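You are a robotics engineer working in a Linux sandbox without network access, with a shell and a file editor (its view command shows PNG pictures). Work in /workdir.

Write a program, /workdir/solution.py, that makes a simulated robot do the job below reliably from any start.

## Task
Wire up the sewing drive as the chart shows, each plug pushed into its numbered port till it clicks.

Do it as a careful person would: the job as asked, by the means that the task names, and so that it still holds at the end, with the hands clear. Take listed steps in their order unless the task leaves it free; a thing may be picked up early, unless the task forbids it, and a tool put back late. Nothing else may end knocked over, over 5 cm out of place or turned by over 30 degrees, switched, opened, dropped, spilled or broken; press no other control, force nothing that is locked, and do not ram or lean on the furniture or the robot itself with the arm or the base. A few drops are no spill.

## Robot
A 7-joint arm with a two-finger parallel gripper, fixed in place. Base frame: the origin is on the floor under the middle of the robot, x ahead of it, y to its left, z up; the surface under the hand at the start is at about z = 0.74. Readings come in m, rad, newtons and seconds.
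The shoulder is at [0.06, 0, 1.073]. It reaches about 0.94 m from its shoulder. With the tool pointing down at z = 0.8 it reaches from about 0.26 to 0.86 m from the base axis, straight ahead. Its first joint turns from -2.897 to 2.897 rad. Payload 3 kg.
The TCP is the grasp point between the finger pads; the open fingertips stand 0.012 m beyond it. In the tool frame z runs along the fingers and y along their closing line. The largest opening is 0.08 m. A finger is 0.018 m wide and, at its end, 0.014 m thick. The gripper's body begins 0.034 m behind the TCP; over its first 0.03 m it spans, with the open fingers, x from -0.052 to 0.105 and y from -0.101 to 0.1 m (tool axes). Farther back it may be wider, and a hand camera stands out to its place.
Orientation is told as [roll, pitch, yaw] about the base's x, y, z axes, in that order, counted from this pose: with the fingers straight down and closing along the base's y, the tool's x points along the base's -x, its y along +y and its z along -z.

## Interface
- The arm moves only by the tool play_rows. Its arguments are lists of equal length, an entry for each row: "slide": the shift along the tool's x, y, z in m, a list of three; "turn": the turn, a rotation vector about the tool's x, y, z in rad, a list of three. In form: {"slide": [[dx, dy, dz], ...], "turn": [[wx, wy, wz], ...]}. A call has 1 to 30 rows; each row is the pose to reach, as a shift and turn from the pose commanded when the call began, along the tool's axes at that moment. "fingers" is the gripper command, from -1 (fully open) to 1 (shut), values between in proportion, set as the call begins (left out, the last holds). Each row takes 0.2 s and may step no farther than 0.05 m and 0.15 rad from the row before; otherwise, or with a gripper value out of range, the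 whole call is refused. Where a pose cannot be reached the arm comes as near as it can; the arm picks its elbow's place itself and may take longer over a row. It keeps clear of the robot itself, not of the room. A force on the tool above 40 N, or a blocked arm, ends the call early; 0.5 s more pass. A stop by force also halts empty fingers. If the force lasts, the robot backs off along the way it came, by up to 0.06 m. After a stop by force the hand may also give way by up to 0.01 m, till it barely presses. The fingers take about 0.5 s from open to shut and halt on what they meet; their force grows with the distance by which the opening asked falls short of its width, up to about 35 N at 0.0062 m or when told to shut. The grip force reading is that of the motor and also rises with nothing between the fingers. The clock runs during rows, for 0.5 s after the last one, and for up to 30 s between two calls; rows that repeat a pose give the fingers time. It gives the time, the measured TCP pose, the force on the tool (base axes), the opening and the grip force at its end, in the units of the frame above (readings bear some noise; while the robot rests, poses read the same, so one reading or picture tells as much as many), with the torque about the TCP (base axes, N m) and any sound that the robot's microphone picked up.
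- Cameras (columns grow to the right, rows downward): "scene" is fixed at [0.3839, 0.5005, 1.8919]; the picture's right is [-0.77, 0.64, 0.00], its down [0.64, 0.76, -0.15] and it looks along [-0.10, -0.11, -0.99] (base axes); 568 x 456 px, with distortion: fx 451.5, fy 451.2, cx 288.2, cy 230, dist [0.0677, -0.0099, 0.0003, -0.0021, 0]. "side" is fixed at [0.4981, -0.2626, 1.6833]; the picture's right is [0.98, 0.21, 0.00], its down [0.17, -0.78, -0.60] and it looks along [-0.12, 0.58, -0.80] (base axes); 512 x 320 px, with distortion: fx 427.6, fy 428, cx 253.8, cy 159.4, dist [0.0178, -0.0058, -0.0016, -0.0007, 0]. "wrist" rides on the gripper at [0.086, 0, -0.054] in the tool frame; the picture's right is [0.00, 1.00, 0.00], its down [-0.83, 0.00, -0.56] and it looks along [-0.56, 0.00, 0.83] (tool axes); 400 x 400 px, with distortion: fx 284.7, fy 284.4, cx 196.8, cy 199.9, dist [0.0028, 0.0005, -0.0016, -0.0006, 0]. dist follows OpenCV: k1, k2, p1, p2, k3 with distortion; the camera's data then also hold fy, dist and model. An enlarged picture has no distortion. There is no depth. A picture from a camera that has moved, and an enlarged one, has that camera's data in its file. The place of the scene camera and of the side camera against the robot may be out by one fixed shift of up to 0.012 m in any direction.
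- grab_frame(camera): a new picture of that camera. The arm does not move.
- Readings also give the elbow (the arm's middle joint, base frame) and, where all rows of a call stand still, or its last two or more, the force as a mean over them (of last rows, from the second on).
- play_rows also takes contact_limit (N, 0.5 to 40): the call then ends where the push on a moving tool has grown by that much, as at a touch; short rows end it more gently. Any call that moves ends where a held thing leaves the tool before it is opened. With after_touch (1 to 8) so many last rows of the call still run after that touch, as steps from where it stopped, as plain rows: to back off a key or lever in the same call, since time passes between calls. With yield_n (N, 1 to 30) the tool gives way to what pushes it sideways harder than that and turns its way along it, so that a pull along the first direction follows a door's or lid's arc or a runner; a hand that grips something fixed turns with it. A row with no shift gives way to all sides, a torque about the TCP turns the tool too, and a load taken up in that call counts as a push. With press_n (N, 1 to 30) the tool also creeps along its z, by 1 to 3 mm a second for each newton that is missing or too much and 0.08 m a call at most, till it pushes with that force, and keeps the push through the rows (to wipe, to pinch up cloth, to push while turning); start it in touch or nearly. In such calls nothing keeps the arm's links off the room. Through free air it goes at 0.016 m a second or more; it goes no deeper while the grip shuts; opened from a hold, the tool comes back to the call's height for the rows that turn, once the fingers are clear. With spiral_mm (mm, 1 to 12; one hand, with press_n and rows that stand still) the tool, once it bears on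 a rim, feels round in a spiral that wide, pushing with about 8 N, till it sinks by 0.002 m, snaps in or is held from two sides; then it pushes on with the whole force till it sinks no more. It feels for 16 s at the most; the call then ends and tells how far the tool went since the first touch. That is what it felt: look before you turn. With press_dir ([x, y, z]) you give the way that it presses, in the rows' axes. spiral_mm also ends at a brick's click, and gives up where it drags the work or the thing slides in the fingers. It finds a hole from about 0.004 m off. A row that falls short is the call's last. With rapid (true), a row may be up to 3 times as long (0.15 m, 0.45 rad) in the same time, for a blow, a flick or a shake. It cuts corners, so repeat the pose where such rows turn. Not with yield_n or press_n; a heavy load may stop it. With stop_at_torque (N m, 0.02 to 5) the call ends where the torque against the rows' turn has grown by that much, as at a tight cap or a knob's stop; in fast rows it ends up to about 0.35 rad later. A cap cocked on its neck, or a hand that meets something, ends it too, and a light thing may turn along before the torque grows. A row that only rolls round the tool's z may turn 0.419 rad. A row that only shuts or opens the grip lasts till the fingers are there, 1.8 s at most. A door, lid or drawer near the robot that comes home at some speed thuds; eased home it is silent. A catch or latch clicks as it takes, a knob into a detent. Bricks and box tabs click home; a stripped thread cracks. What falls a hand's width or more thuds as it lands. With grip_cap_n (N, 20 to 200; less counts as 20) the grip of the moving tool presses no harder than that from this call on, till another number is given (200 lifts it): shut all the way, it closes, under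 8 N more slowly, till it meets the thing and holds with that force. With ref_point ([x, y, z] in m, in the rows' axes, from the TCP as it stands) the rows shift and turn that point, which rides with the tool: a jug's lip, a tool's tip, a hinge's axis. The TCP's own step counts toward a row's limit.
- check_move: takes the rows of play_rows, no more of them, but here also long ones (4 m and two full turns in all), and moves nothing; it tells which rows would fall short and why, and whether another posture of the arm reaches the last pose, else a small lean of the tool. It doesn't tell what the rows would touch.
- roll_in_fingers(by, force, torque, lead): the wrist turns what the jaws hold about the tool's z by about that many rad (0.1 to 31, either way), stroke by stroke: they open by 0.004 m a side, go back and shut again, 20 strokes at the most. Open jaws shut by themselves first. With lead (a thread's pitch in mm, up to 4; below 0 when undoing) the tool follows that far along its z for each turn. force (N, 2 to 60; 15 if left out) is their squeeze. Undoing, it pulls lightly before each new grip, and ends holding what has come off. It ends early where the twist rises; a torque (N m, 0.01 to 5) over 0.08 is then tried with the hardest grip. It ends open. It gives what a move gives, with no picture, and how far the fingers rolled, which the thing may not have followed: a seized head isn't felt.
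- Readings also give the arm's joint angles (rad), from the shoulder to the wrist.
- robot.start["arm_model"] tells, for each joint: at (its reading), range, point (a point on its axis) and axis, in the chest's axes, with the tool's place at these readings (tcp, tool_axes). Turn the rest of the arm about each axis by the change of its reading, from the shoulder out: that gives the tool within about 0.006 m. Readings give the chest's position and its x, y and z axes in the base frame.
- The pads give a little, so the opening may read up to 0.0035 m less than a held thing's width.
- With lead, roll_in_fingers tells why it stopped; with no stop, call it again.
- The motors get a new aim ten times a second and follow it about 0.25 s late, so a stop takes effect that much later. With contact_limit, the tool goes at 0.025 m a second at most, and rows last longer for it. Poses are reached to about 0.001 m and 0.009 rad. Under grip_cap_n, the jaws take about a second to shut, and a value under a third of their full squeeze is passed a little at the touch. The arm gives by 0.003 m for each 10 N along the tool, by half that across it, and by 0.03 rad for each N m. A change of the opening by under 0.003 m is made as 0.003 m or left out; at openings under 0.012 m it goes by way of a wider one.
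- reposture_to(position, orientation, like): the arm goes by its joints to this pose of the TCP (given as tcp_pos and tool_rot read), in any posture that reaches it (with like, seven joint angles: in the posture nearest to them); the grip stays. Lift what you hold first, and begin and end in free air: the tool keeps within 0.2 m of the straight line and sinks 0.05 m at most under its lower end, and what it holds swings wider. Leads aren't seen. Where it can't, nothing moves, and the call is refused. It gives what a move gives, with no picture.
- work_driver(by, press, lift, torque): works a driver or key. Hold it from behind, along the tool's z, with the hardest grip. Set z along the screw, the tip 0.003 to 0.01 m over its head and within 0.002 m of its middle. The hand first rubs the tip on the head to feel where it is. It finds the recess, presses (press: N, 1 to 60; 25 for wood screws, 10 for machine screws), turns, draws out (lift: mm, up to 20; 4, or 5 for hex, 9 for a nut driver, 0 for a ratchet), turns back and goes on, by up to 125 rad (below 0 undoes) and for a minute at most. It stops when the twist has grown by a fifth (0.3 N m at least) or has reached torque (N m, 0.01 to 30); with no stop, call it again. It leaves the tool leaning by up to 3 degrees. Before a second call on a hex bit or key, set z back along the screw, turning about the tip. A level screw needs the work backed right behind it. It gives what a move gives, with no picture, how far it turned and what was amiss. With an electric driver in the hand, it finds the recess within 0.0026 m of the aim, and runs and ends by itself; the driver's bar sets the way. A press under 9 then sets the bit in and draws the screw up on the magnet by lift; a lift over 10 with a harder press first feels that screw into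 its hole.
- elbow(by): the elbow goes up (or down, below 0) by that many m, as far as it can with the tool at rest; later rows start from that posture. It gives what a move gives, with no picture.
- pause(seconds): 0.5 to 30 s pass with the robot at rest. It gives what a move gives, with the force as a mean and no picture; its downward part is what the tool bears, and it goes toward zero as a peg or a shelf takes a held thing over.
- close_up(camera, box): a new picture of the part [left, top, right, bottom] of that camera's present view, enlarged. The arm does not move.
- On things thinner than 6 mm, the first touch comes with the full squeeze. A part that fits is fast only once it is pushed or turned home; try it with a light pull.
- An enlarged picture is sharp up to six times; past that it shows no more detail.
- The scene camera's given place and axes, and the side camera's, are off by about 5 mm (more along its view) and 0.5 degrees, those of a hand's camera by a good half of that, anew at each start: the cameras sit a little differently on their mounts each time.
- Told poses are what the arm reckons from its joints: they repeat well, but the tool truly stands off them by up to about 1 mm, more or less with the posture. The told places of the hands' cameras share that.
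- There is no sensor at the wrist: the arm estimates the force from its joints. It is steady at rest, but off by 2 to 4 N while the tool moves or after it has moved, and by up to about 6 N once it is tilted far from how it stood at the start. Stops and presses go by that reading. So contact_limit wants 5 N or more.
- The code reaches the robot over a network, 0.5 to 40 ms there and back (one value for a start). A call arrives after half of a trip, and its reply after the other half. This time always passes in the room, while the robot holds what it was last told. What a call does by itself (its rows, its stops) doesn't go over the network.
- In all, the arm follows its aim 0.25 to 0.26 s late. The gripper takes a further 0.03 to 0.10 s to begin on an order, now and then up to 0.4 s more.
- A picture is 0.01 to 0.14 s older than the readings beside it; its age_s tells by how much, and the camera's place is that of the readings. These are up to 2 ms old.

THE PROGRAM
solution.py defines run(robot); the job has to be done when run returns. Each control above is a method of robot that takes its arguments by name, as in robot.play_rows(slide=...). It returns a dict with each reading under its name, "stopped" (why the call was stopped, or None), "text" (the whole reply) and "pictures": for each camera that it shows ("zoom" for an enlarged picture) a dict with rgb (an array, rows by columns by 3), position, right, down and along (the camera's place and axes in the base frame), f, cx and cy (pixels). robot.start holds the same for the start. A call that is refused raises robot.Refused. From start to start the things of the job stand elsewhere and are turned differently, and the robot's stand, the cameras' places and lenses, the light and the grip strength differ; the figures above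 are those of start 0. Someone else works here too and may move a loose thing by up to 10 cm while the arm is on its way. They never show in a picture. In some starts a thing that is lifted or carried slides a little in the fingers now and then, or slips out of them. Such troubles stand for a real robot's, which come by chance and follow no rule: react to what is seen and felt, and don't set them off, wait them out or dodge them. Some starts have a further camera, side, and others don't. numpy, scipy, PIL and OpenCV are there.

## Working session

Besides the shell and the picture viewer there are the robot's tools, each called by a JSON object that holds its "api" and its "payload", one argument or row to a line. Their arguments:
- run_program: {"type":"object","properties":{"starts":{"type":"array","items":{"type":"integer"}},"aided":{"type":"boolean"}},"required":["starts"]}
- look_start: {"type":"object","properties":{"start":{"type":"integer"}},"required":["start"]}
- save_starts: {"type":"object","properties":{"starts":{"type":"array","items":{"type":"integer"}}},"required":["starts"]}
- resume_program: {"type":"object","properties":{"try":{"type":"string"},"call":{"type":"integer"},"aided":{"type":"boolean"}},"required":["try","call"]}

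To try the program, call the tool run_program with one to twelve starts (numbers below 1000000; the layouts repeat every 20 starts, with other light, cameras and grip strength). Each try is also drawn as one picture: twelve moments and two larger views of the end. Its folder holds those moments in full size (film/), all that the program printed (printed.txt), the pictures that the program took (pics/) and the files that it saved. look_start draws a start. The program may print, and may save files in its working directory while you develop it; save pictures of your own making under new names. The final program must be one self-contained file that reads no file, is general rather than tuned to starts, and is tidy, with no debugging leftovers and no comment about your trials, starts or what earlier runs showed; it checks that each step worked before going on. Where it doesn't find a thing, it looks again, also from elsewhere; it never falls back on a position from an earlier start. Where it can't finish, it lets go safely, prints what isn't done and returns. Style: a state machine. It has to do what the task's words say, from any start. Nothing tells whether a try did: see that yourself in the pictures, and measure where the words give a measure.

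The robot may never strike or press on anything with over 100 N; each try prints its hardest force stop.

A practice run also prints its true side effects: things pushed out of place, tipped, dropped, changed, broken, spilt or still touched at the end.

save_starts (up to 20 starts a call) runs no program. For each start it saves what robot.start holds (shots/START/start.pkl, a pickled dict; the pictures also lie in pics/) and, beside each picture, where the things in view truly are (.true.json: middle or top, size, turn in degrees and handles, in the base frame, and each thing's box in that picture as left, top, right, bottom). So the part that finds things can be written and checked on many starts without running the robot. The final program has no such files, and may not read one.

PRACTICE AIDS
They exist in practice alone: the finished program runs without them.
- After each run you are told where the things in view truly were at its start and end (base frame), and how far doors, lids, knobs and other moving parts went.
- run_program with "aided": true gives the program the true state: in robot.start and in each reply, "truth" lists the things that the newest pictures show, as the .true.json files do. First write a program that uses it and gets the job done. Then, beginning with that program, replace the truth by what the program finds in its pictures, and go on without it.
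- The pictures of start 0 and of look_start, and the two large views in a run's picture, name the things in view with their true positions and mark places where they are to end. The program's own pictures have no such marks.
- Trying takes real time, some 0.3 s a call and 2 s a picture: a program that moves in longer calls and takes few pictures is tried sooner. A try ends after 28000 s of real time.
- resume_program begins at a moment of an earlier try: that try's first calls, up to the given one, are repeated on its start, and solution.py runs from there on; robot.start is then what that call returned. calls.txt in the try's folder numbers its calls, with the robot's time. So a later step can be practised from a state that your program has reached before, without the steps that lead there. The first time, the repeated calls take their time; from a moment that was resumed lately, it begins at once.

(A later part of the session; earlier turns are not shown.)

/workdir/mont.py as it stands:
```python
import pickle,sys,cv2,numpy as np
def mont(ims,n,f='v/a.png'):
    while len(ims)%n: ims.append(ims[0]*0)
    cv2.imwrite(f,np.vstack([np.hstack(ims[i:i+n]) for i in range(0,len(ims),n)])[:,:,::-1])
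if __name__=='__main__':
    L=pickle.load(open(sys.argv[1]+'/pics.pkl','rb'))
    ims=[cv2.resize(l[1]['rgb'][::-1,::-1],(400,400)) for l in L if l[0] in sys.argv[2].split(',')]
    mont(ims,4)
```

{"api": "run_program", "payload": {
  "starts": [2200,2221,2242,2263,2284,2305,2326,2347,2368,2389]
}}

```text
start 2200: the program ran to its end; ended at 246 s after 161 calls; force stops 0; side effects: none; picture: runs/027_start2200/film.png
truly, at the start (base frame, m): red lead middle [0.208, 0.522, 0.744]; red plug middle [0.265, 0.504, 0.748], turned -52.0 degrees; yellow lead middle [0.2, 0.504, 0.744]; yellow plug middle [0.328, 0.488, 0.748], turned -52.0 degrees; green lead middle [0.168, 0.49, 0.743]; green plug middle [0.348, 0.445, 0.748], turned -42.0 degrees; white lead middle [0.136, 0.481, 0.743]; white plug middle [0.378, 0.388, 0.748], turned -52.0 degrees; blue lead middle [0.503, 0.232, 0.744]; blue plug middle [0.484, 0.301, 0.748], turned -46.0 degrees; orange lead middle [0.509, 0.182, 0.743]; orange plug middle [0.469, 0.336, 0.748], turned -46.0 degrees; purple lead middle [0.508, 0.143, 0.743]; purple plug middle [0.445, 0.366, 0.748], turned -38.0 degrees; wiring chart middle [0.591, 0.593, 0.873], turned -44.0 degrees
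truly, at the end (base frame, m): red lead middle [0.271, 0.503, 0.757]; red plug middle [0.363, 0.512, 0.78], turned -45.0 degrees; yellow lead middle [0.28, 0.472, 0.754]; yellow plug middle [0.438, 0.438, 0.78], turned -45.0 degrees; green lead middle [0.187, 0.508, 0.748]; green plug middle [0.388, 0.488, 0.78], turned -45.0 degrees; white lead middle [0.182, 0.49, 0.746]; white plug middle [0.462, 0.414, 0.78], turned -46.0 degrees; blue lead middle [0.504, 0.27, 0.756]; blue plug middle [0.512, 0.364, 0.78], turned -45.0 degrees; orange lead middle [0.507, 0.218, 0.751]; orange plug middle [0.487, 0.389, 0.781], turned -45.0 degrees; purple lead middle [0.49, 0.211, 0.748]; purple plug middle [0.413, 0.463, 0.78], turned -45.0 degrees; wiring chart middle [0.591, 0.593, 0.873], turned -44.0 degrees
chart: 1 red, 2 green, 3 purple, 4 yellow, 5 white, 6 orange, 7 blue
the green plug clicked into port 2
the white plug clicked into port 5
the purple plug clicked into port 3
the yellow plug clicked into port 4
the red plug clicked into port 1
the orange plug clicked into port 6
the blue plug clicked into port 7
done: all plugs are home in their ports

start 2221: the program ran to its end; ended at 267 s after 179 calls; force stops 0; side effects: none; picture: runs/027_start2221/film.png
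truly, at the start (base frame, m): red lead middle [0.313, 0.557, 0.744]; red plug middle [0.366, 0.539, 0.748], turned -50.0 degrees; yellow lead middle [0.305, 0.543, 0.744]; yellow plug middle [0.431, 0.536, 0.748], turned -48.0 degrees; green lead middle [0.267, 0.519, 0.743]; green plug middle [0.446, 0.449, 0.748], turned -50.0 degrees; white lead middle [0.242, 0.512, 0.743]; white plug middle [0.483, 0.405, 0.748], turned -38.0 degrees; blue lead middle [0.605, 0.266, 0.744]; blue plug middle [0.577, 0.331, 0.748], turned -45.0 degrees; orange lead middle [0.605, 0.21, 0.743]; orange plug middle [0.539, 0.357, 0.748], turned -41.0 degrees; purple lead middle [0.605, 0.173, 0.743]; purple plug middle [0.513, 0.386, 0.748], turned -44.0 degrees
truly, at the end (base frame, m): red lead middle [0.377, 0.538, 0.758]; red plug middle [0.47, 0.548, 0.781], turned -45.0 degrees; yellow lead middle [0.386, 0.507, 0.755]; yellow plug middle [0.544, 0.473, 0.781], turned -45.0 degrees; green lead middle [0.294, 0.544, 0.749]; green plug middle [0.494, 0.523, 0.78], turned -45.0 degrees; white lead middle [0.281, 0.532, 0.747]; white plug middle [0.568, 0.449, 0.781], turned -45.0 degrees; blue lead middle [0.61, 0.306, 0.757]; blue plug middle [0.618, 0.399, 0.78], turned -45.0 degrees; orange lead middle [0.617, 0.251, 0.75]; orange plug middle [0.593, 0.423, 0.779], turned -45.0 degrees; purple lead middle [0.594, 0.252, 0.748]; purple plug middle [0.519, 0.498, 0.78], turned -45.0 degrees; wiring chart middle [0.724, 0.62, 0.873], turned -45.0 degrees
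chart: 1 red, 2 green, 3 purple, 4 yellow, 5 white, 6 orange, 7 blue
the green plug clicked into port 2
the purple plug clicked into port 3
the yellow plug clicked into port 4
carry (red): stopped in row 5: the held thing left the tool
the red plug clicked into port 1
the white plug clicked into port 5
the orange plug clicked into port 6
the blue plug clicked into port 7
done: all plugs are home in their ports

start 2242: the program ran to its end; ended at 230 s after 159 calls; force stops 0; side effects: none; picture: runs/027_start2242/film.png
truly, at the start (base frame, m): red lead middle [0.252, 0.468, 0.744]; red plug middle [0.303, 0.44, 0.748], turned -41.0 degrees; yellow lead middle [0.223, 0.462, 0.744]; yellow plug middle [0.338, 0.427, 0.748], turned -49.0 degrees; green lead middle [0.2, 0.454, 0.743]; green plug middle [0.378, 0.404, 0.748], turned -45.0 degrees; white lead middle [0.175, 0.446, 0.743]; white plug middle [0.429, 0.348, 0.748], turned -44.0 degrees; blue lead middle [0.557, 0.169, 0.744]; blue plug middle [0.536, 0.22, 0.748], turned -39.0 degrees; orange lead middle [0.547, 0.143, 0.743]; orange plug middle [0.522, 0.29, 0.748], turned -47.0 degrees; purple lead middle [0.542, 0.107, 0.743]; purple plug middle [0.476, 0.332, 0.748], turned -40.0 degrees
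truly, at the end (base frame, m): red lead middle [0.306, 0.468, 0.757]; red plug middle [0.399, 0.477, 0.78], turned -45.0 degrees; yellow lead middle [0.315, 0.437, 0.754]; yellow plug middle [0.473, 0.403, 0.78], turned -46.0 degrees; green lead middle [0.23, 0.466, 0.749]; green plug middle [0.424, 0.452, 0.78], turned -45.0 degrees; white lead middle [0.211, 0.457, 0.747]; white plug middle [0.498, 0.378, 0.78], turned -45.0 degrees; blue lead middle [0.538, 0.236, 0.756]; blue plug middle [0.548, 0.329, 0.78], turned -45.0 degrees; orange lead middle [0.541, 0.185, 0.751]; orange plug middle [0.523, 0.353, 0.781], turned -45.0 degrees; purple lead middle [0.521, 0.179, 0.748]; purple plug middle [0.448, 0.428, 0.78], turned -45.0 degrees; wiring chart middle [0.613, 0.562, 0.873], turned -49.0 degrees
chart: 1 red, 2 green, 3 purple, 4 yellow, 5 white, 6 orange, 7 blue
the green plug clicked into port 2
the purple plug clicked into port 3
the white plug clicked into port 5
the yellow plug clicked into port 4
the red plug clicked into port 1
the orange plug clicked into port 6
the blue plug clicked into port 7
done: all plugs are home in their ports

start 2263: the program ran to its end; ended at 245 s after 160 calls; force stops 0; side effects: none; picture: runs/027_start2263/film.png
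truly, at the start (base frame, m): red lead middle [0.313, 0.543, 0.744]; red plug middle [0.361, 0.503, 0.748], turned -53.0 degrees; yellow lead middle [0.311, 0.524, 0.744]; yellow plug middle [0.436, 0.488, 0.748], turned -39.0 degrees; green lead middle [0.282, 0.528, 0.743]; green plug middle [0.486, 0.464, 0.748], turned -48.0 degrees; white lead middle [0.238, 0.509, 0.743]; white plug middle [0.474, 0.387, 0.748], turned -47.0 degrees; blue lead middle [0.608, 0.257, 0.744]; blue plug middle [0.581, 0.314, 0.748], turned -47.0 degrees; orange lead middle [0.604, 0.201, 0.743]; orange plug middle [0.546, 0.332, 0.748], turned -46.0 degrees; purple lead middle [0.611, 0.177, 0.743]; purple plug middle [0.548, 0.411, 0.748], turned -40.0 degrees
truly, at the end (base frame, m): red lead middle [0.376, 0.539, 0.755]; red plug middle [0.47, 0.547, 0.78], turned -44.0 degrees; yellow lead middle [0.382, 0.511, 0.753]; yellow plug middle [0.544, 0.473, 0.78], turned -45.0 degrees; green lead middle [0.29, 0.543, 0.748]; green plug middle [0.494, 0.523, 0.78], turned -45.0 degrees; white lead middle [0.284, 0.529, 0.747]; white plug middle [0.569, 0.449, 0.779], turned -45.0 degrees; blue lead middle [0.61, 0.305, 0.756]; blue plug middle [0.618, 0.399, 0.78], turned -44.0 degrees; orange lead middle [0.612, 0.258, 0.75]; orange plug middle [0.593, 0.424, 0.78], turned -45.0 degrees; purple lead middle [0.588, 0.245, 0.749]; purple plug middle [0.519, 0.498, 0.78], turned -45.0 degrees; wiring chart middle [0.7, 0.63, 0.873], turned -45.0 degrees
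chart: 1 red, 2 green, 3 purple, 4 yellow, 5 white, 6 orange, 7 blue
the yellow plug clicked into port 4
the red plug clicked into port 1
the green plug clicked into port 2
the purple plug clicked into port 3
the white plug clicked into port 5
the orange plug clicked into port 6
the blue plug clicked into port 7
done: all plugs are home in their ports

start 2284: the program ran to its end; ended at 230 s after 155 calls; force stops 0; side effects: none; picture: runs/027_start2284/film.png
truly, at the start (base frame, m): red lead middle [0.299, 0.511, 0.744]; red plug middle [0.365, 0.507, 0.748], turned -41.0 degrees; yellow lead middle [0.263, 0.495, 0.744]; yellow plug middle [0.377, 0.468, 0.748], turned -43.0 degrees; green lead middle [0.238, 0.488, 0.743]; green plug middle [0.421, 0.434, 0.748], turned -44.0 degrees; white lead middle [0.214, 0.484, 0.743]; white plug middle [0.476, 0.388, 0.748], turned -45.0 degrees; blue lead middle [0.592, 0.223, 0.744]; blue plug middle [0.598, 0.285, 0.748], turned -51.0 degrees; orange lead middle [0.578, 0.188, 0.743]; orange plug middle [0.534, 0.345, 0.748], turned -48.0 degrees; purple lead middle [0.57, 0.137, 0.743]; purple plug middle [0.484, 0.348, 0.748], turned -44.0 degrees
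truly, at the end (base frame, m): red lead middle [0.342, 0.503, 0.755]; red plug middle [0.435, 0.512, 0.78], turned -45.0 degrees; yellow lead middle [0.351, 0.473, 0.754]; yellow plug middle [0.509, 0.438, 0.78], turned -45.0 degrees; green lead middle [0.262, 0.503, 0.748]; green plug middle [0.459, 0.487, 0.78], turned -45.0 degrees; white lead middle [0.245, 0.493, 0.747]; white plug middle [0.534, 0.413, 0.78], turned -45.0 degrees; blue lead middle [0.574, 0.271, 0.755]; blue plug middle [0.583, 0.364, 0.78], turned -45.0 degrees; orange lead middle [0.585, 0.214, 0.751]; orange plug middle [0.558, 0.389, 0.78], turned -45.0 degrees; purple lead middle [0.56, 0.213, 0.748]; purple plug middle [0.484, 0.463, 0.78], turned -45.0 degrees; wiring chart middle [0.715, 0.554, 0.873], turned -44.0 degrees
chart: 1 red, 2 green, 3 purple, 4 yellow, 5 white, 6 orange, 7 blue
the green plug clicked into port 2
the purple plug clicked into port 3
the white plug clicked into port 5
the yellow plug clicked into port 4
the red plug clicked into port 1
the orange plug clicked into port 6
the blue plug clicked into port 7
done: all plugs are home in their ports

start 2305: the program ran to its end; ended at 239 s after 160 calls; force stops 0; side effects: none; picture: runs/027_start2305/film.png
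truly, at the start (base frame, m): red lead middle [0.339, 0.537, 0.744]; red plug middle [0.412, 0.516, 0.748], turned -51.0 degrees; yellow lead middle [0.313, 0.527, 0.744]; yellow plug middle [0.444, 0.49, 0.748], turned -47.0 degrees; green lead middle [0.278, 0.523, 0.743]; green plug middle [0.477, 0.454, 0.748], turned -47.0 degrees; white lead middle [0.238, 0.51, 0.743]; white plug middle [0.474, 0.396, 0.748], turned -52.0 degrees; blue lead middle [0.608, 0.247, 0.744]; blue plug middle [0.565, 0.295, 0.748], turned -39.0 degrees; orange lead middle [0.617, 0.214, 0.743]; orange plug middle [0.596, 0.362, 0.748], turned -49.0 degrees; purple lead middle [0.615, 0.176, 0.743]; purple plug middle [0.558, 0.394, 0.748], turned -39.0 degrees
truly, at the end (base frame, m): red lead middle [0.378, 0.538, 0.756]; red plug middle [0.47, 0.547, 0.78], turned -45.0 degrees; yellow lead middle [0.384, 0.51, 0.754]; yellow plug middle [0.544, 0.473, 0.78], turned -45.0 degrees; green lead middle [0.288, 0.544, 0.748]; green plug middle [0.495, 0.523, 0.78], turned -45.0 degrees; white lead middle [0.301, 0.525, 0.748]; white plug middle [0.569, 0.449, 0.78], turned -45.0 degrees; blue lead middle [0.61, 0.305, 0.757]; blue plug middle [0.618, 0.399, 0.78], turned -45.0 degrees; orange lead middle [0.611, 0.253, 0.752]; orange plug middle [0.593, 0.424, 0.78], turned -45.0 degrees; purple lead middle [0.586, 0.259, 0.749]; purple plug middle [0.519, 0.498, 0.78], turned -45.0 degrees; wiring chart middle [0.693, 0.633, 0.873], turned -45.0 degrees
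chart: 1 red, 2 green, 3 purple, 4 yellow, 5 white, 6 orange, 7 blue
the white plug clicked into port 5
the yellow plug clicked into port 4
the red plug clicked into port 1
the green plug clicked into port 2
the purple plug clicked into port 3
the orange plug clicked into port 6
the blue plug clicked into port 7
done: all plugs are home in their ports

start 2326: the program ran to its end; ended at 244 s after 164 calls; force stops 0; side effects: none; picture: runs/027_start2326/film.png
truly, at the start (base frame, m): red lead middle [0.365, 0.427, 0.744]; red plug middle [0.425, 0.39, 0.748], turned -48.0 degrees; yellow lead middle [0.358, 0.418, 0.744]; yellow plug middle [0.488, 0.393, 0.748], turned -40.0 degrees; green lead middle [0.323, 0.422, 0.743]; green plug middle [0.526, 0.365, 0.748], turned -40.0 degrees; white lead middle [0.272, 0.403, 0.743]; white plug middle [0.498, 0.296, 0.748], turned -42.0 degrees; blue lead middle [0.639, 0.151, 0.744]; blue plug middle [0.598, 0.209, 0.748], turned -40.0 degrees; orange lead middle [0.644, 0.122, 0.743]; orange plug middle [0.605, 0.285, 0.748], turned -43.0 degrees; purple lead middle [0.645, 0.094, 0.743]; purple plug middle [0.557, 0.337, 0.748], turned -46.0 degrees
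truly, at the end (base frame, m): red lead middle [0.412, 0.433, 0.757]; red plug middle [0.505, 0.442, 0.78], turned -45.0 degrees; yellow lead middle [0.419, 0.404, 0.753]; yellow plug middle [0.579, 0.367, 0.78], turned -45.0 degrees; green lead middle [0.344, 0.424, 0.747]; green plug middle [0.53, 0.416, 0.78], turned -42.0 degrees; white lead middle [0.325, 0.418, 0.746]; white plug middle [0.604, 0.342, 0.779], turned -44.0 degrees; blue lead middle [0.646, 0.199, 0.756]; blue plug middle [0.654, 0.293, 0.78], turned -45.0 degrees; orange lead middle [0.646, 0.147, 0.751]; orange plug middle [0.629, 0.318, 0.781], turned -46.0 degrees; purple lead middle [0.634, 0.133, 0.747]; purple plug middle [0.555, 0.392, 0.78], turned -45.0 degrees; wiring chart middle [0.749, 0.506, 0.873], turned -45.0 degrees
chart: 1 red, 2 green, 3 purple, 4 yellow, 5 white, 6 orange, 7 blue
the green plug clicked into port 2
the white plug clicked into port 5
the purple plug clicked into port 3
the yellow plug clicked into port 4
the red plug clicked into port 1
the orange plug clicked into port 6
the blue plug clicked into port 7
done: all plugs are home in their ports

start 2347: the program ran to its end; ended at 246 s after 161 calls; force stops 0; side effects: none; picture: runs/027_start2347/film.png
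truly, at the start (base frame, m): red lead middle [0.32, 0.538, 0.744]; red plug middle [0.368, 0.507, 0.748], turned -42.0 degrees; yellow lead middle [0.308, 0.525, 0.744]; yellow plug middle [0.431, 0.49, 0.748], turned -42.0 degrees; green lead middle [0.272, 0.52, 0.743]; green plug middle [0.458, 0.45, 0.748], turned -50.0 degrees; white lead middle [0.245, 0.515, 0.743]; white plug middle [0.499, 0.409, 0.748], turned -46.0 degrees; blue lead middle [0.62, 0.247, 0.744]; blue plug middle [0.596, 0.301, 0.748], turned -41.0 degrees; orange lead middle [0.621, 0.213, 0.743]; orange plug middle [0.598, 0.363, 0.748], turned -43.0 degrees; purple lead middle [0.599, 0.165, 0.743]; purple plug middle [0.505, 0.357, 0.748], turned -49.0 degrees
truly, at the end (base frame, m): red lead middle [0.376, 0.539, 0.757]; red plug middle [0.47, 0.548, 0.78], turned -45.0 degrees; yellow lead middle [0.383, 0.51, 0.754]; yellow plug middle [0.544, 0.474, 0.78], turned -45.0 degrees; green lead middle [0.296, 0.539, 0.748]; green plug middle [0.494, 0.523, 0.78], turned -45.0 degrees; white lead middle [0.282, 0.53, 0.747]; white plug middle [0.569, 0.449, 0.78], turned -45.0 degrees; blue lead middle [0.609, 0.307, 0.757]; blue plug middle [0.618, 0.399, 0.78], turned -45.0 degrees; orange lead middle [0.61, 0.257, 0.752]; orange plug middle [0.593, 0.424, 0.78], turned -45.0 degrees; purple lead middle [0.598, 0.25, 0.748]; purple plug middle [0.519, 0.498, 0.78], turned -45.0 degrees; wiring chart middle [0.704, 0.628, 0.873], turned -45.0 degrees
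chart: 1 red, 2 green, 3 purple, 4 yellow, 5 white, 6 orange, 7 blue
the green plug clicked into port 2
the white plug clicked into port 5
the purple plug clicked into port 3
the yellow plug clicked into port 4
the red plug clicked into port 1
the orange plug clicked into port 6
the blue plug clicked into port 7
done: all plugs are home in their ports

start 2368: the program ran to its end; ended at 244 s after 167 calls; force stops 0; side effects: none; picture: runs/027_start2368/film.png
truly, at the start (base frame, m): red lead middle [0.339, 0.473, 0.744]; red plug middle [0.414, 0.46, 0.748], turned -51.0 degrees; yellow lead middle [0.313, 0.459, 0.744]; yellow plug middle [0.441, 0.433, 0.748], turned -46.0 degrees; green lead middle [0.261, 0.444, 0.743]; green plug middle [0.425, 0.368, 0.748], turned -52.0 degrees; white lead middle [0.241, 0.447, 0.743]; white plug middle [0.487, 0.365, 0.748], turned -52.0 degrees; blue lead middle [0.625, 0.174, 0.744]; blue plug middle [0.61, 0.226, 0.748], turned -45.0 degrees; orange lead middle [0.614, 0.125, 0.743]; orange plug middle [0.568, 0.261, 0.748], turned -42.0 degrees; purple lead middle [0.6, 0.099, 0.743]; purple plug middle [0.489, 0.313, 0.748], turned -44.0 degrees
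truly, at the end (base frame, m): red lead middle [0.377, 0.467, 0.756]; red plug middle [0.47, 0.477, 0.78], turned -45.0 degrees; yellow lead middle [0.385, 0.439, 0.754]; yellow plug middle [0.544, 0.403, 0.78], turned -45.0 degrees; green lead middle [0.306, 0.465, 0.748]; green plug middle [0.495, 0.452, 0.78], turned -44.0 degrees; white lead middle [0.286, 0.455, 0.747]; white plug middle [0.569, 0.378, 0.78], turned -45.0 degrees; blue lead middle [0.609, 0.236, 0.756]; blue plug middle [0.618, 0.328, 0.78], turned -45.0 degrees; orange lead middle [0.612, 0.184, 0.751]; orange plug middle [0.594, 0.353, 0.78], turned -45.0 degrees; purple lead middle [0.594, 0.178, 0.748]; purple plug middle [0.519, 0.427, 0.78], turned -45.0 degrees; wiring chart middle [0.683, 0.584, 0.873], turned -46.0 degrees
chart: 1 red, 2 green, 3 purple, 4 yellow, 5 white, 6 orange, 7 blue
the green plug clicked into port 2
the purple plug clicked into port 3
the white plug clicked into port 5
the yellow plug clicked into port 4
the red plug clicked into port 1
the orange plug clicked into port 6
the blue plug clicked into port 7
done: all plugs are home in their ports

start 2389: the program ran to its end; ended at 224 s after 158 calls; force stops 0; side effects: none; picture: runs/027_start2389/film.png
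truly, at the start (base frame, m): red lead middle [0.322, 0.546, 0.744]; red plug middle [0.377, 0.527, 0.748], turned -44.0 degrees; yellow lead middle [0.287, 0.522, 0.744]; yellow plug middle [0.389, 0.472, 0.748], turned -50.0 degrees; green lead middle [0.263, 0.516, 0.743]; green plug middle [0.417, 0.447, 0.748], turned -43.0 degrees; white lead middle [0.248, 0.516, 0.743]; white plug middle [0.51, 0.435, 0.748], turned -41.0 degrees; blue lead middle [0.615, 0.262, 0.744]; blue plug middle [0.599, 0.332, 0.748], turned -39.0 degrees; orange lead middle [0.607, 0.218, 0.743]; orange plug middle [0.55, 0.369, 0.748], turned -47.0 degrees; purple lead middle [0.609, 0.175, 0.743]; purple plug middle [0.529, 0.398, 0.748], turned -40.0 degrees
truly, at the end (base frame, m): red lead middle [0.377, 0.538, 0.757]; red plug middle [0.47, 0.548, 0.78], turned -45.0 degrees; yellow lead middle [0.389, 0.507, 0.755]; yellow plug middle [0.544, 0.474, 0.78], turned -45.0 degrees; green lead middle [0.312, 0.534, 0.749]; green plug middle [0.494, 0.523, 0.78], turned -45.0 degrees; white lead middle [0.283, 0.523, 0.747]; white plug middle [0.569, 0.449, 0.78], turned -45.0 degrees; blue lead middle [0.609, 0.307, 0.755]; blue plug middle [0.618, 0.399, 0.78], turned -45.0 degrees; orange lead middle [0.616, 0.251, 0.753]; orange plug middle [0.593, 0.424, 0.78], turned -45.0 degrees; purple lead middle [0.595, 0.25, 0.749]; purple plug middle [0.519, 0.498, 0.78], turned -45.0 degrees; wiring chart middle [0.678, 0.649, 0.873], turned -46.0 degrees
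chart: 1 red, 2 green, 3 purple, 4 yellow, 5 white, 6 orange, 7 blue
the green plug clicked into port 2
the purple plug clicked into port 3
the white plug clicked into port 5
the yellow plug clicked into port 4
the red plug clicked into port 1
the orange plug clicked into port 6
the blue plug clicked into port 7
done: all plugs are home in their ports
```

```bash
cd /workdir && python - <<'EOF'
import glob,numpy as np,cv2
from mont import mont
fs=sorted(glob.glob('runs/027_start2326/pics/*_wrist.png'))[-3:]
ims=[np.ascontiguousarray(cv2.imread(f)[::-1,::-1,::-1]) for f in fs]
ims[2]=cv2.resize(ims[1][140:290,60:210],(400,400),interpolation=cv2.INTER_CUBIC)
mont(ims,3)
EOF
```

```text
(no output)
```

View /workdir/v/a.png

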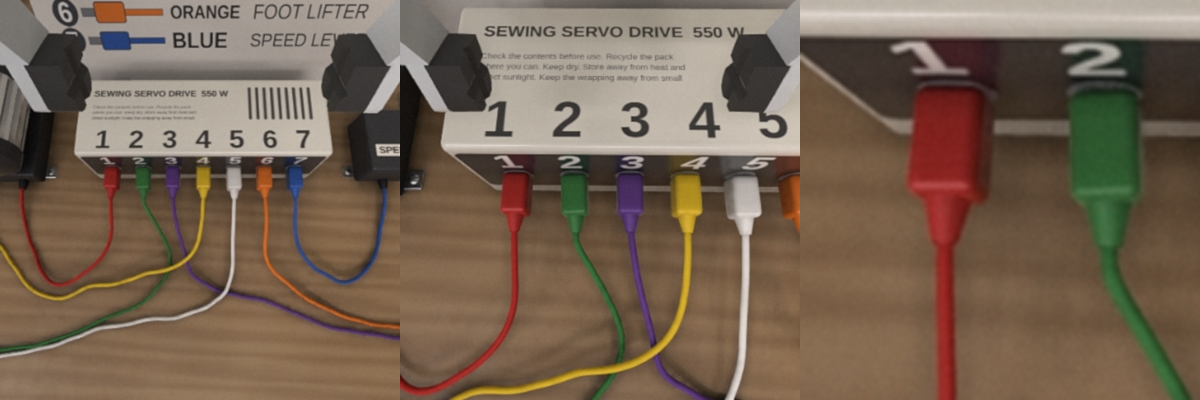

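{"api": "run_program", "payload": {
  "starts": [2410,2431,2452,2473,2494,2515,2536,2557,2578,2599]
}}

```text
start 2410: the program ran to its end; ended at 272 s after 189 calls; force stops 0; side effects: none; picture: runs/028_start2410/film.png
truly, at the start (base frame, m): red lead middle [0.58, 0.245, 0.744]; red plug middle [0.635, 0.201, 0.748], turned -83.0 degrees; yellow lead middle [0.554, 0.243, 0.744]; yellow plug middle [0.633, 0.128, 0.748], turned -88.0 degrees; green lead middle [0.499, 0.28, 0.743]; green plug middle [0.559, 0.109, 0.748], turned -96.0 degrees; white lead middle [0.49, 0.294, 0.743]; white plug middle [0.623, 0.077, 0.748], turned -92.0 degrees; blue lead middle [0.554, -0.16, 0.744]; blue plug middle [0.559, -0.111, 0.748], turned -97.0 degrees; orange lead middle [0.519, -0.185, 0.743]; orange plug middle [0.571, -0.057, 0.748], turned -96.0 degrees; purple lead middle [0.506, -0.209, 0.743]; purple plug middle [0.616, -0.018, 0.748], turned -91.0 degrees
truly, at the end (base frame, m): red lead middle [0.597, 0.215, 0.754]; red plug middle [0.669, 0.155, 0.779], turned -91.0 degrees; yellow lead middle [0.583, 0.191, 0.754]; yellow plug middle [0.669, 0.05, 0.78], turned -90.0 degrees; green lead middle [0.544, 0.281, 0.75]; green plug middle [0.669, 0.12, 0.78], turned -90.0 degrees; white lead middle [0.525, 0.245, 0.748]; white plug middle [0.669, 0.015, 0.78], turned -90.0 degrees; blue lead middle [0.597, -0.116, 0.757]; blue plug middle [0.669, -0.055, 0.78], turned -90.0 degrees; orange lead middle [0.564, -0.152, 0.753]; orange plug middle [0.669, -0.02, 0.78], turned -90.0 degrees; purple lead middle [0.548, -0.137, 0.749]; purple plug middle [0.669, 0.085, 0.78], turned -90.0 degrees; wiring chart middle [0.889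, 0.046, 0.873], turned -90.0 degrees
chart: 1 red, 2 green, 3 purple, 4 yellow, 5 white, 6 orange, 7 blue
the white plug clicked into port 5
the purple plug clicked into port 3
carry (yellow): stopped in row 5: the held thing left the tool
the red plug clicked into port 1
the yellow plug clicked into port 4
the green plug clicked into port 2
carry (orange): stopped in row 4: the held thing left the tool
the orange plug clicked into port 6
the blue plug clicked into port 7
done: all plugs are home in their ports

start 2431: the program ran to its end; ended at 253 s after 168 calls; force stops 0; side effects: none; picture: runs/028_start2431/film.png
truly, at the start (base frame, m): red lead middle [0.216, 0.501, 0.744]; red plug middle [0.266, 0.466, 0.748], turned -43.0 degrees; yellow lead middle [0.19, 0.484, 0.744]; yellow plug middle [0.299, 0.432, 0.748], turned -47.0 degrees; green lead middle [0.159, 0.483, 0.743]; green plug middle [0.336, 0.414, 0.748], turned -50.0 degrees; white lead middle [0.136, 0.479, 0.743]; white plug middle [0.378, 0.375, 0.748], turned -50.0 degrees; blue lead middle [0.498, 0.231, 0.744]; blue plug middle [0.47, 0.298, 0.748], turned -43.0 degrees; orange lead middle [0.502, 0.175, 0.743]; orange plug middle [0.444, 0.323, 0.748], turned -39.0 degrees; purple lead middle [0.499, 0.139, 0.743]; purple plug middle [0.409, 0.356, 0.748], turned -48.0 degrees
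truly, at the end (base frame, m): red lead middle [0.27, 0.504, 0.757]; red plug middle [0.364, 0.512, 0.78], turned -45.0 degrees; yellow lead middle [0.28, 0.473, 0.755]; yellow plug middle [0.437, 0.438, 0.781], turned -45.0 degrees; green lead middle [0.202, 0.494, 0.749]; green plug middle [0.388, 0.487, 0.781], turned -45.0 degrees; white lead middle [0.191, 0.482, 0.747]; white plug middle [0.463, 0.413, 0.78], turned -45.0 degrees; blue lead middle [0.504, 0.27, 0.757]; blue plug middle [0.512, 0.364, 0.78], turned -45.0 degrees; orange lead middle [0.506, 0.221, 0.751]; orange plug middle [0.487, 0.389, 0.78], turned -45.0 degrees; purple lead middle [0.488, 0.21, 0.749]; purple plug middle [0.413, 0.463, 0.78], turned -45.0 degrees; wiring chart middle [0.584, 0.612, 0.873], turned -45.0 degrees
chart: 1 red, 2 green, 3 purple, 4 yellow, 5 white, 6 orange, 7 blue
the green plug clicked into port 2
the purple plug clicked into port 3
the white plug clicked into port 5
the yellow plug clicked into port 4
the red plug clicked into port 1
the orange plug clicked into port 6
the blue plug clicked into port 7
done: all plugs are home in their ports

start 2452: the program ran to its end; ended at 226 s after 156 calls; force stops 0; side effects: none; picture: runs/028_start2452/film.png
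truly, at the start (base frame, m): red lead middle [0.255, 0.482, 0.744]; red plug middle [0.316, 0.476, 0.748], turned -43.0 degrees; yellow lead middle [0.221, 0.459, 0.744]; yellow plug middle [0.331, 0.423, 0.748], turned -46.0 degrees; green lead middle [0.217, 0.449, 0.743]; green plug middle [0.419, 0.396, 0.748], turned -39.0 degrees; white lead middle [0.177, 0.449, 0.743]; white plug middle [0.434, 0.361, 0.748], turned -50.0 degrees; blue lead middle [0.544, 0.19, 0.744]; blue plug middle [0.537, 0.249, 0.748], turned -53.0 degrees; orange lead middle [0.537, 0.14, 0.743]; orange plug middle [0.478, 0.288, 0.748], turned -40.0 degrees; purple lead middle [0.53, 0.097, 0.743]; purple plug middle [0.434, 0.298, 0.748], turned -45.0 degrees
truly, at the end (base frame, m): red lead middle [0.306, 0.467, 0.757]; red plug middle [0.399, 0.477, 0.781], turned -45.0 degrees; yellow lead middle [0.316, 0.437, 0.755]; yellow plug middle [0.473, 0.403, 0.78], turned -45.0 degrees; green lead middle [0.223, 0.464, 0.75]; green plug middle [0.424, 0.452, 0.78], turned -45.0 degrees; white lead middle [0.213, 0.455, 0.747]; white plug middle [0.498, 0.378, 0.78], turned -45.0 degrees; blue lead middle [0.538, 0.236, 0.756]; blue plug middle [0.548, 0.328, 0.78], turned -45.0 degrees; orange lead middle [0.543, 0.183, 0.753]; orange plug middle [0.523, 0.353, 0.78], turned -45.0 degrees; purple lead middle [0.523, 0.183, 0.749]; purple plug middle [0.449, 0.427, 0.78], turned -45.0 degrees; wiring chart middle [0.65, 0.536, 0.873], turned -45.0 degrees
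chart: 1 red, 2 green, 3 purple, 4 yellow, 5 white, 6 orange, 7 blue
the green plug clicked into port 2
the purple plug clicked into port 3
the white plug clicked into port 5
the yellow plug clicked into port 4
the red plug clicked into port 1
the orange plug clicked into port 6
the blue plug clicked into port 7
done: all plugs are home in their ports

start 2473: the program ran to its end; ended at 238 s after 158 calls; force stops 0; side effects: none; picture: runs/028_start2473/film.png
truly, at the start (base frame, m): red lead middle [0.324, 0.465, 0.744]; red plug middle [0.377, 0.429, 0.748], turned -46.0 degrees; yellow lead middle [0.314, 0.455, 0.744]; yellow plug middle [0.438, 0.427, 0.748], turned -37.0 degrees; green lead middle [0.272, 0.45, 0.743]; green plug middle [0.455, 0.384, 0.748], turned -48.0 degrees; white lead middle [0.244, 0.444, 0.743]; white plug middle [0.487, 0.346, 0.748], turned -45.0 degrees; blue lead middle [0.609, 0.185, 0.744]; blue plug middle [0.58, 0.242, 0.748], turned -44.0 degrees; orange lead middle [0.612, 0.155, 0.743]; orange plug middle [0.578, 0.312, 0.748], turned -51.0 degrees; purple lead middle [0.604, 0.1, 0.743]; purple plug middle [0.51, 0.311, 0.748], turned -42.0 degrees; wiring chart middle [0.69, 0.57, 0.873], turned -48.0 degrees
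truly, at the end (base frame, m): red lead middle [0.377, 0.468, 0.757]; red plug middle [0.47, 0.477, 0.78], turned -44.0 degrees; yellow lead middle [0.384, 0.44, 0.754]; yellow plug middle [0.544, 0.403, 0.78], turned -45.0 degrees; green lead middle [0.299, 0.466, 0.748]; green plug middle [0.495, 0.452, 0.78], turned -44.0 degrees; white lead middle [0.286, 0.458, 0.747]; white plug middle [0.569, 0.378, 0.78], turned -45.0 degrees; blue lead middle [0.61, 0.235, 0.756]; blue plug middle [0.618, 0.328, 0.78], turned -45.0 degrees; orange lead middle [0.614, 0.18, 0.753]; orange plug middle [0.593, 0.353, 0.781], turned -45.0 degrees; purple lead middle [0.592, 0.185, 0.748]; purple plug middle [0.519, 0.427, 0.78], turned -45.0 degrees; wiring chart middle [0.69, 0.57, 0.873], turned -48.0 degrees
chart: 1 red, 2 green, 3 purple, 4 yellow, 5 white, 6 orange, 7 blue
the green plug clicked into port 2
the purple plug clicked into port 3
the white plug clicked into port 5
the yellow plug clicked into port 4
the red plug clicked into port 1
the orange plug clicked into port 6
the blue plug clicked into port 7
done: all plugs are home in their ports

start 2494: the program ran to its end; ended at 299 s after 202 calls; force stops 0; side effects: none; picture: runs/028_start2494/film.png
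truly, at the start (base frame, m): red lead middle [0.372, 0.433, 0.744]; red plug middle [0.438, 0.418, 0.748], turned -41.0 degrees; yellow lead middle [0.332, 0.416, 0.744]; yellow plug middle [0.444, 0.37, 0.748], turned -48.0 degrees; green lead middle [0.302, 0.408, 0.743]; green plug middle [0.475, 0.323, 0.748], turned -46.0 degrees; white lead middle [0.28, 0.41, 0.743]; white plug middle [0.53, 0.317, 0.748], turned -46.0 degrees; blue lead middle [0.645, 0.156, 0.744]; blue plug middle [0.63, 0.215, 0.748], turned -52.0 degrees; orange lead middle [0.643, 0.1, 0.743]; orange plug middle [0.598, 0.234, 0.748], turned -50.0 degrees; purple lead middle [0.639, 0.059, 0.743]; purple plug middle [0.563, 0.251, 0.748], turned -46.0 degrees; swatch book middle [0.132, 0.769, 0.749], turned 41.0 degrees; white sample box inner wall middle [0.035, 0.809, 0.741], turned to 0.0 degrees (shut 90.0, open 0.0)
truly, at the end (base frame, m): red lead middle [0.412, 0.433, 0.756]; red plug middle [0.505, 0.442, 0.78], turned -45.0 degrees; yellow lead middle [0.422, 0.402, 0.754]; yellow plug middle [0.579, 0.368, 0.78], turned -45.0 degrees; green lead middle [0.336, 0.433, 0.749]; green plug middle [0.53, 0.417, 0.78], turned -45.0 degrees; white lead middle [0.323, 0.416, 0.747]; white plug middle [0.604, 0.343, 0.78], turned -45.0 degrees; blue lead middle [0.645, 0.2, 0.756]; blue plug middle [0.654, 0.293, 0.78], turned -45.0 degrees; orange lead middle [0.648, 0.149, 0.753]; orange plug middle [0.629, 0.318, 0.78], turned -45.0 degrees; purple lead middle [0.625, 0.155, 0.748]; purple plug middle [0.554, 0.392, 0.78], turned -45.0 degrees; wiring chart middle [0.753, 0.506, 0.873], turned -44.0 degrees
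truly, parts that move: white sample box inner wall turns from 90 (shut) to 0 (open) degrees: 0 at the start, 0 to 0 on the way, 0 at the end
chart: 1 red, 2 green, 3 purple, 4 yellow, 5 white, 6 orange, 7 blue
the green plug clicked into port 2
the white plug clicked into port 5
carry (purple): stopped in row 5: the held thing left the tool
the purple plug clicked into port 3
the yellow plug clicked into port 4
the red plug clicked into port 1
carry (orange): stopped in row 4: the held thing left the tool
carry (orange): stopped in row 5: the held thing left the tool
the orange plug clicked into port 6
the blue plug clicked into port 7
done: all plugs are home in their ports

start 2515: the program ran to its end; ended at 291 s after 191 calls; force stops 0; side effects: none; picture: runs/028_start2515/film.png
truly, at the start (base frame, m): red lead middle [0.218, 0.524, 0.744]; red plug middle [0.285, 0.518, 0.748], turned -52.0 degrees; yellow lead middle [0.203, 0.496, 0.744]; yellow plug middle [0.325, 0.478, 0.748], turned -42.0 degrees; green lead middle [0.17, 0.492, 0.743]; green plug middle [0.362, 0.444, 0.748], turned -49.0 degrees; white lead middle [0.136, 0.478, 0.743]; white plug middle [0.372, 0.378, 0.748], turned -38.0 degrees; blue lead middle [0.522, 0.228, 0.744]; blue plug middle [0.53, 0.299, 0.748], turned -44.0 degrees; orange lead middle [0.506, 0.159, 0.743]; orange plug middle [0.456, 0.294, 0.748], turned -41.0 degrees; purple lead middle [0.496, 0.135, 0.743]; purple plug middle [0.394, 0.346, 0.748], turned -47.0 degrees
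truly, at the end (base frame, m): red lead middle [0.271, 0.503, 0.757]; red plug middle [0.363, 0.512, 0.78], turned -45.0 degrees; yellow lead middle [0.278, 0.473, 0.753]; yellow plug middle [0.437, 0.438, 0.779], turned -46.0 degrees; green lead middle [0.187, 0.507, 0.748]; green plug middle [0.388, 0.488, 0.78], turned -45.0 degrees; white lead middle [0.178, 0.495, 0.747]; white plug middle [0.463, 0.413, 0.78], turned -45.0 degrees; blue lead middle [0.503, 0.271, 0.756]; blue plug middle [0.512, 0.364, 0.78], turned -45.0 degrees; orange lead middle [0.508, 0.219, 0.751]; orange plug middle [0.487, 0.389, 0.781], turned -45.0 degrees; purple lead middle [0.49, 0.212, 0.748]; purple plug middle [0.413, 0.463, 0.78], turned -45.0 degrees; wiring chart middle [0.584, 0.612, 0.873], turned -44.0 degrees
chart: 1 red, 2 green, 3 purple, 4 yellow, 5 white, 6 orange, 7 blue
the green plug clicked into port 2
carry (white): stopped in row 8: the held thing left the tool
the purple plug clicked into port 3
the yellow plug clicked into port 4
the red plug clicked into port 1
the white plug clicked into port 5
the orange plug clicked into port 6
the blue plug clicked into port 7
done: all plugs are home in their ports

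start 2536: the program ran to its end; ended at 242 s after 164 calls; force stops 0; side effects: none; picture: runs/028_start2536/film.png
truly, at the start (base frame, m): red lead middle [0.331, 0.548, 0.744]; red plug middle [0.402, 0.534, 0.748], turned -52.0 degrees; yellow lead middle [0.315, 0.536, 0.744]; yellow plug middle [0.45, 0.521, 0.748], turned -52.0 degrees; green lead middle [0.267, 0.512, 0.743]; green plug middle [0.437, 0.423, 0.748], turned -37.0 degrees; white lead middle [0.243, 0.513, 0.743]; white plug middle [0.484, 0.41, 0.748], turned -41.0 degrees; blue lead middle [0.614, 0.249, 0.744]; blue plug middle [0.586, 0.304, 0.748], turned -41.0 degrees; orange lead middle [0.608, 0.213, 0.743]; orange plug middle [0.546, 0.365, 0.748], turned -42.0 degrees; purple lead middle [0.607, 0.174, 0.743]; purple plug middle [0.52, 0.394, 0.748], turned -42.0 degrees
truly, at the end (base frame, m): red lead middle [0.378, 0.538, 0.756]; red plug middle [0.47, 0.548, 0.78], turned -45.0 degrees; yellow lead middle [0.386, 0.508, 0.754]; yellow plug middle [0.544, 0.473, 0.781], turned -45.0 degrees; green lead middle [0.29, 0.546, 0.747]; green plug middle [0.494, 0.522, 0.779], turned -44.0 degrees; white lead middle [0.283, 0.531, 0.747]; white plug middle [0.569, 0.449, 0.779], turned -45.0 degrees; blue lead middle [0.609, 0.306, 0.756]; blue plug middle [0.618, 0.399, 0.78], turned -45.0 degrees; orange lead middle [0.617, 0.251, 0.751]; orange plug middle [0.594, 0.424, 0.78], turned -45.0 degrees; purple lead middle [0.592, 0.252, 0.748]; purple plug middle [0.519, 0.498, 0.78], turned -45.0 degrees; wiring chart middle [0.736, 0.599, 0.873], turned -43.0 degrees
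chart: 1 red, 2 green, 3 purple, 4 yellow, 5 white, 6 orange, 7 blue
the green plug clicked into port 2
the purple plug clicked into port 3
the white plug clicked into port 5
the yellow plug clicked into port 4
the red plug clicked into port 1
the orange plug clicked into port 6
the blue plug clicked into port 7
done: all plugs are home in their ports

start 2557: the program ran to its end; ended at 235 s after 155 calls; force stops 0; side effects: none; picture: runs/028_start2557/film.png
truly, at the start (base frame, m): red lead middle [0.323, 0.469, 0.744]; red plug middle [0.377, 0.442, 0.748], turned -43.0 degrees; yellow lead middle [0.305, 0.451, 0.744]; yellow plug middle [0.428, 0.402, 0.748], turned -53.0 degrees; green lead middle [0.269, 0.446, 0.743]; green plug middle [0.453, 0.364, 0.748], turned -52.0 degrees; white lead middle [0.249, 0.449, 0.743]; white plug middle [0.517, 0.362, 0.748], turned -46.0 degrees; blue lead middle [0.608, 0.204, 0.744]; blue plug middle [0.598, 0.277, 0.748], turned -49.0 degrees; orange lead middle [0.604, 0.135, 0.743]; orange plug middle [0.543, 0.272, 0.748], turned -50.0 degrees; purple lead middle [0.605, 0.102, 0.743]; purple plug middle [0.52, 0.312, 0.748], turned -46.0 degrees
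truly, at the end (base frame, m): red lead middle [0.377, 0.468, 0.757]; red plug middle [0.47, 0.477, 0.78], turned -45.0 degrees; yellow lead middle [0.386, 0.438, 0.754]; yellow plug middle [0.544, 0.402, 0.78], turned -45.0 degrees; green lead middle [0.303, 0.464, 0.749]; green plug middle [0.495, 0.452, 0.78], turned -44.0 degrees; white lead middle [0.278, 0.457, 0.747]; white plug middle [0.569, 0.378, 0.78], turned -45.0 degrees; blue lead middle [0.609, 0.236, 0.756]; blue plug middle [0.618, 0.328, 0.78], turned -45.0 degrees; orange lead middle [0.616, 0.181, 0.753]; orange plug middle [0.594, 0.353, 0.78], turned -45.0 degrees; purple lead middle [0.597, 0.18, 0.748]; purple plug middle [0.519, 0.427, 0.78], turned -45.0 degrees; wiring chart middle [0.687, 0.576, 0.873], turned -47.0 degrees
chart: 1 red, 2 green, 3 purple, 4 yellow, 5 white, 6 orange, 7 blue
the green plug clicked into port 2
the purple plug clicked into port 3
the white plug clicked into port 5
the yellow plug clicked into port 4
the red plug clicked into port 1
the orange plug clicked into port 6
the blue plug clicked into port 7
done: all plugs are home in their ports

start 2578: the program ran to its end; ended at 251 s after 163 calls; force stops 0; side effects: none; picture: runs/028_start2578/film.png
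truly, at the start (base frame, m): red lead middle [0.3, 0.503, 0.744]; red plug middle [0.363, 0.488, 0.748], turned -38.0 degrees; yellow lead middle [0.278, 0.492, 0.744]; yellow plug middle [0.402, 0.463, 0.748], turned -38.0 degrees; green lead middle [0.241, 0.491, 0.743]; green plug middle [0.434, 0.44, 0.748], turned -50.0 degrees; white lead middle [0.208, 0.481, 0.743]; white plug middle [0.445, 0.395, 0.748], turned -38.0 degrees; blue lead middle [0.572, 0.227, 0.744]; blue plug middle [0.546, 0.291, 0.748], turned -45.0 degrees; orange lead middle [0.567, 0.167, 0.743]; orange plug middle [0.504, 0.301, 0.748], turned -44.0 degrees; purple lead middle [0.568, 0.151, 0.743]; purple plug middle [0.513, 0.381, 0.748], turned -51.0 degrees
truly, at the end (base frame, m): red lead middle [0.341, 0.503, 0.758]; red plug middle [0.434, 0.512, 0.781], turned -45.0 degrees; yellow lead middle [0.349, 0.475, 0.754]; yellow plug middle [0.509, 0.438, 0.78], turned -45.0 degrees; green lead middle [0.262, 0.503, 0.748]; green plug middle [0.459, 0.487, 0.78], turned -44.0 degrees; white lead middle [0.25, 0.493, 0.747]; white plug middle [0.533, 0.413, 0.78], turned -45.0 degrees; blue lead middle [0.575, 0.27, 0.757]; blue plug middle [0.583, 0.364, 0.78], turned -44.0 degrees; orange lead middle [0.577, 0.222, 0.751]; orange plug middle [0.558, 0.389, 0.78], turned -45.0 degrees; purple lead middle [0.549, 0.212, 0.748]; purple plug middle [0.484, 0.463, 0.78], turned -46.0 degrees; wiring chart middle [0.665, 0.595, 0.873], turned -45.0 degrees
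chart: 1 red, 2 green, 3 purple, 4 yellow, 5 white, 6 orange, 7 blue
the green plug clicked into port 2
the purple plug clicked into port 3
the white plug clicked into port 5
the yellow plug clicked into port 4
the red plug clicked into port 1
the orange plug clicked into port 6
the blue plug clicked into port 7
done: all plugs are home in their ports

start 2599: the program ran to its end; ended at 237 s after 163 calls; force stops 0; side effects: none; picture: runs/028_start2599/film.png
truly, at the start (base frame, m): red lead middle [0.219, 0.497, 0.744]; red plug middle [0.268, 0.458, 0.748], turned -43.0 degrees; yellow lead middle [0.212, 0.492, 0.744]; yellow plug middle [0.342, 0.481, 0.748], turned -50.0 degrees; green lead middle [0.163, 0.484, 0.743]; green plug middle [0.346, 0.412, 0.748], turned -52.0 degrees; white lead middle [0.143, 0.486, 0.743]; white plug middle [0.407, 0.403, 0.748], turned -43.0 degrees; blue lead middle [0.508, 0.242, 0.744]; blue plug middle [0.508, 0.319, 0.748], turned -46.0 degrees; orange lead middle [0.513, 0.186, 0.743]; orange plug middle [0.478, 0.347, 0.748], turned -39.0 degrees; purple lead middle [0.506, 0.143, 0.743]; purple plug middle [0.432, 0.373, 0.748], turned -42.0 degrees
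truly, at the end (base frame, m): red lead middle [0.27, 0.504, 0.757]; red plug middle [0.364, 0.512, 0.78], turned -45.0 degrees; yellow lead middle [0.28, 0.471, 0.753]; yellow plug middle [0.438, 0.438, 0.78], turned -45.0 degrees; green lead middle [0.196, 0.499, 0.747]; green plug middle [0.389, 0.487, 0.779], turned -44.0 degrees; white lead middle [0.172, 0.496, 0.747]; white plug middle [0.463, 0.413, 0.78], turned -45.0 degrees; blue lead middle [0.503, 0.271, 0.755]; blue plug middle [0.512, 0.364, 0.78], turned -45.0 degrees; orange lead middle [0.51, 0.217, 0.751]; orange plug middle [0.487, 0.388, 0.78], turned -45.0 degrees; purple lead middle [0.49, 0.206, 0.748]; purple plug middle [0.413, 0.463, 0.78], turned -45.0 degrees; wiring chart middle [0.581, 0.607, 0.873], turned -47.0 degrees
chart: 1 red, 2 green, 3 purple, 4 yellow, 5 white, 6 orange, 7 blue
the green plug clicked into port 2
the purple plug clicked into port 3
the white plug clicked into port 5
the yellow plug clicked into port 4
the red plug clicked into port 1
the orange plug clicked into port 6
the blue plug clicked into port 7
done: all plugs are home in their ports
```

```bash
cd /workdir && python - <<'EOF'
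import glob,numpy as np,cv2
ims=[]
for r in sorted(glob.glob('runs/027_*')+glob.glob('runs/028_*')):
    f=sorted(glob.glob(r+'/pics/*_wrist.png'))[-3]
    im=cv2.resize(np.ascontiguousarray(cv2.imread(f)[::-1,::-1][105:235,70:340]),(378,182),interpolation=cv2.INTER_CUBIC)
    cv2.putText(im,r.split('start')[1],(4,176),0,.5,(255,255,255),1); ims.append(im)
cv2.imwrite('v/ends.png',np.vstack([np.hstack(ims[i:i+4]) for i in range(0,20,4)]))
EOF
cmp solution.py core.py && cmp solution.py runs/028_start2599/solution.py && cmp solution.py runs/027_start2200/solution.py && echo same; grep -c "left the tool" runs/027_*/printed.txt runs/028_*/printed.txt | grep -v ":0"; cat runs/027_*/printed.txt runs/028_*/printed.txt | grep -c "clicked into"; grep -n -i "start [0-9]\|trial run\|debug\|TODO" solution.py
```

```text
same
runs/027_start2221/printed.txt:1
runs/028_start2410/printed.txt:2
runs/028_start2494/printed.txt:3
runs/028_start2515/printed.txt:1
140
```

View /workdir/v/ends.png

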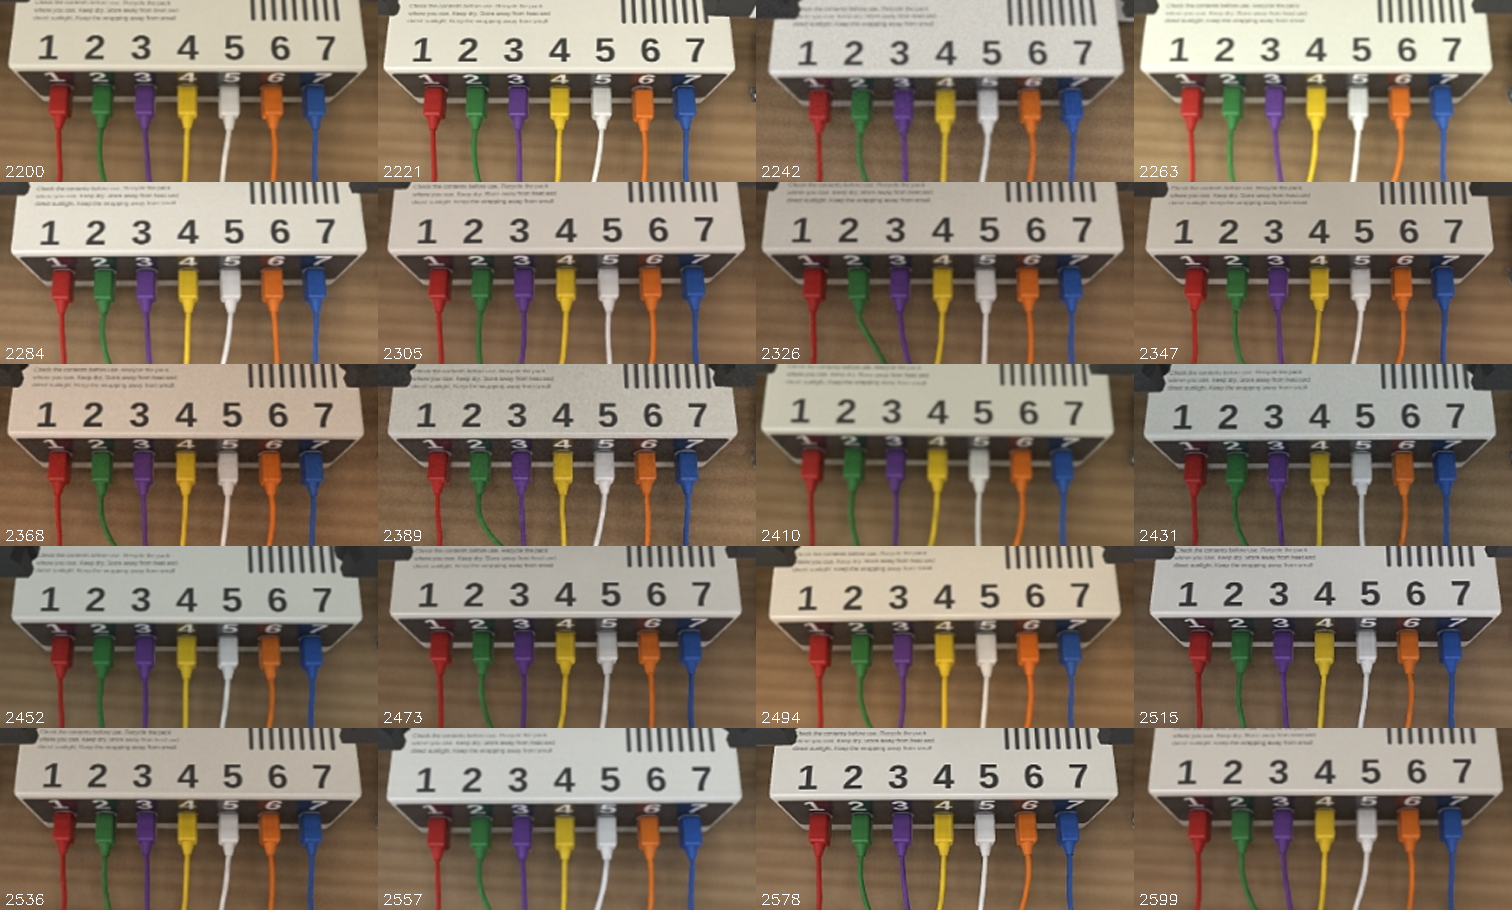

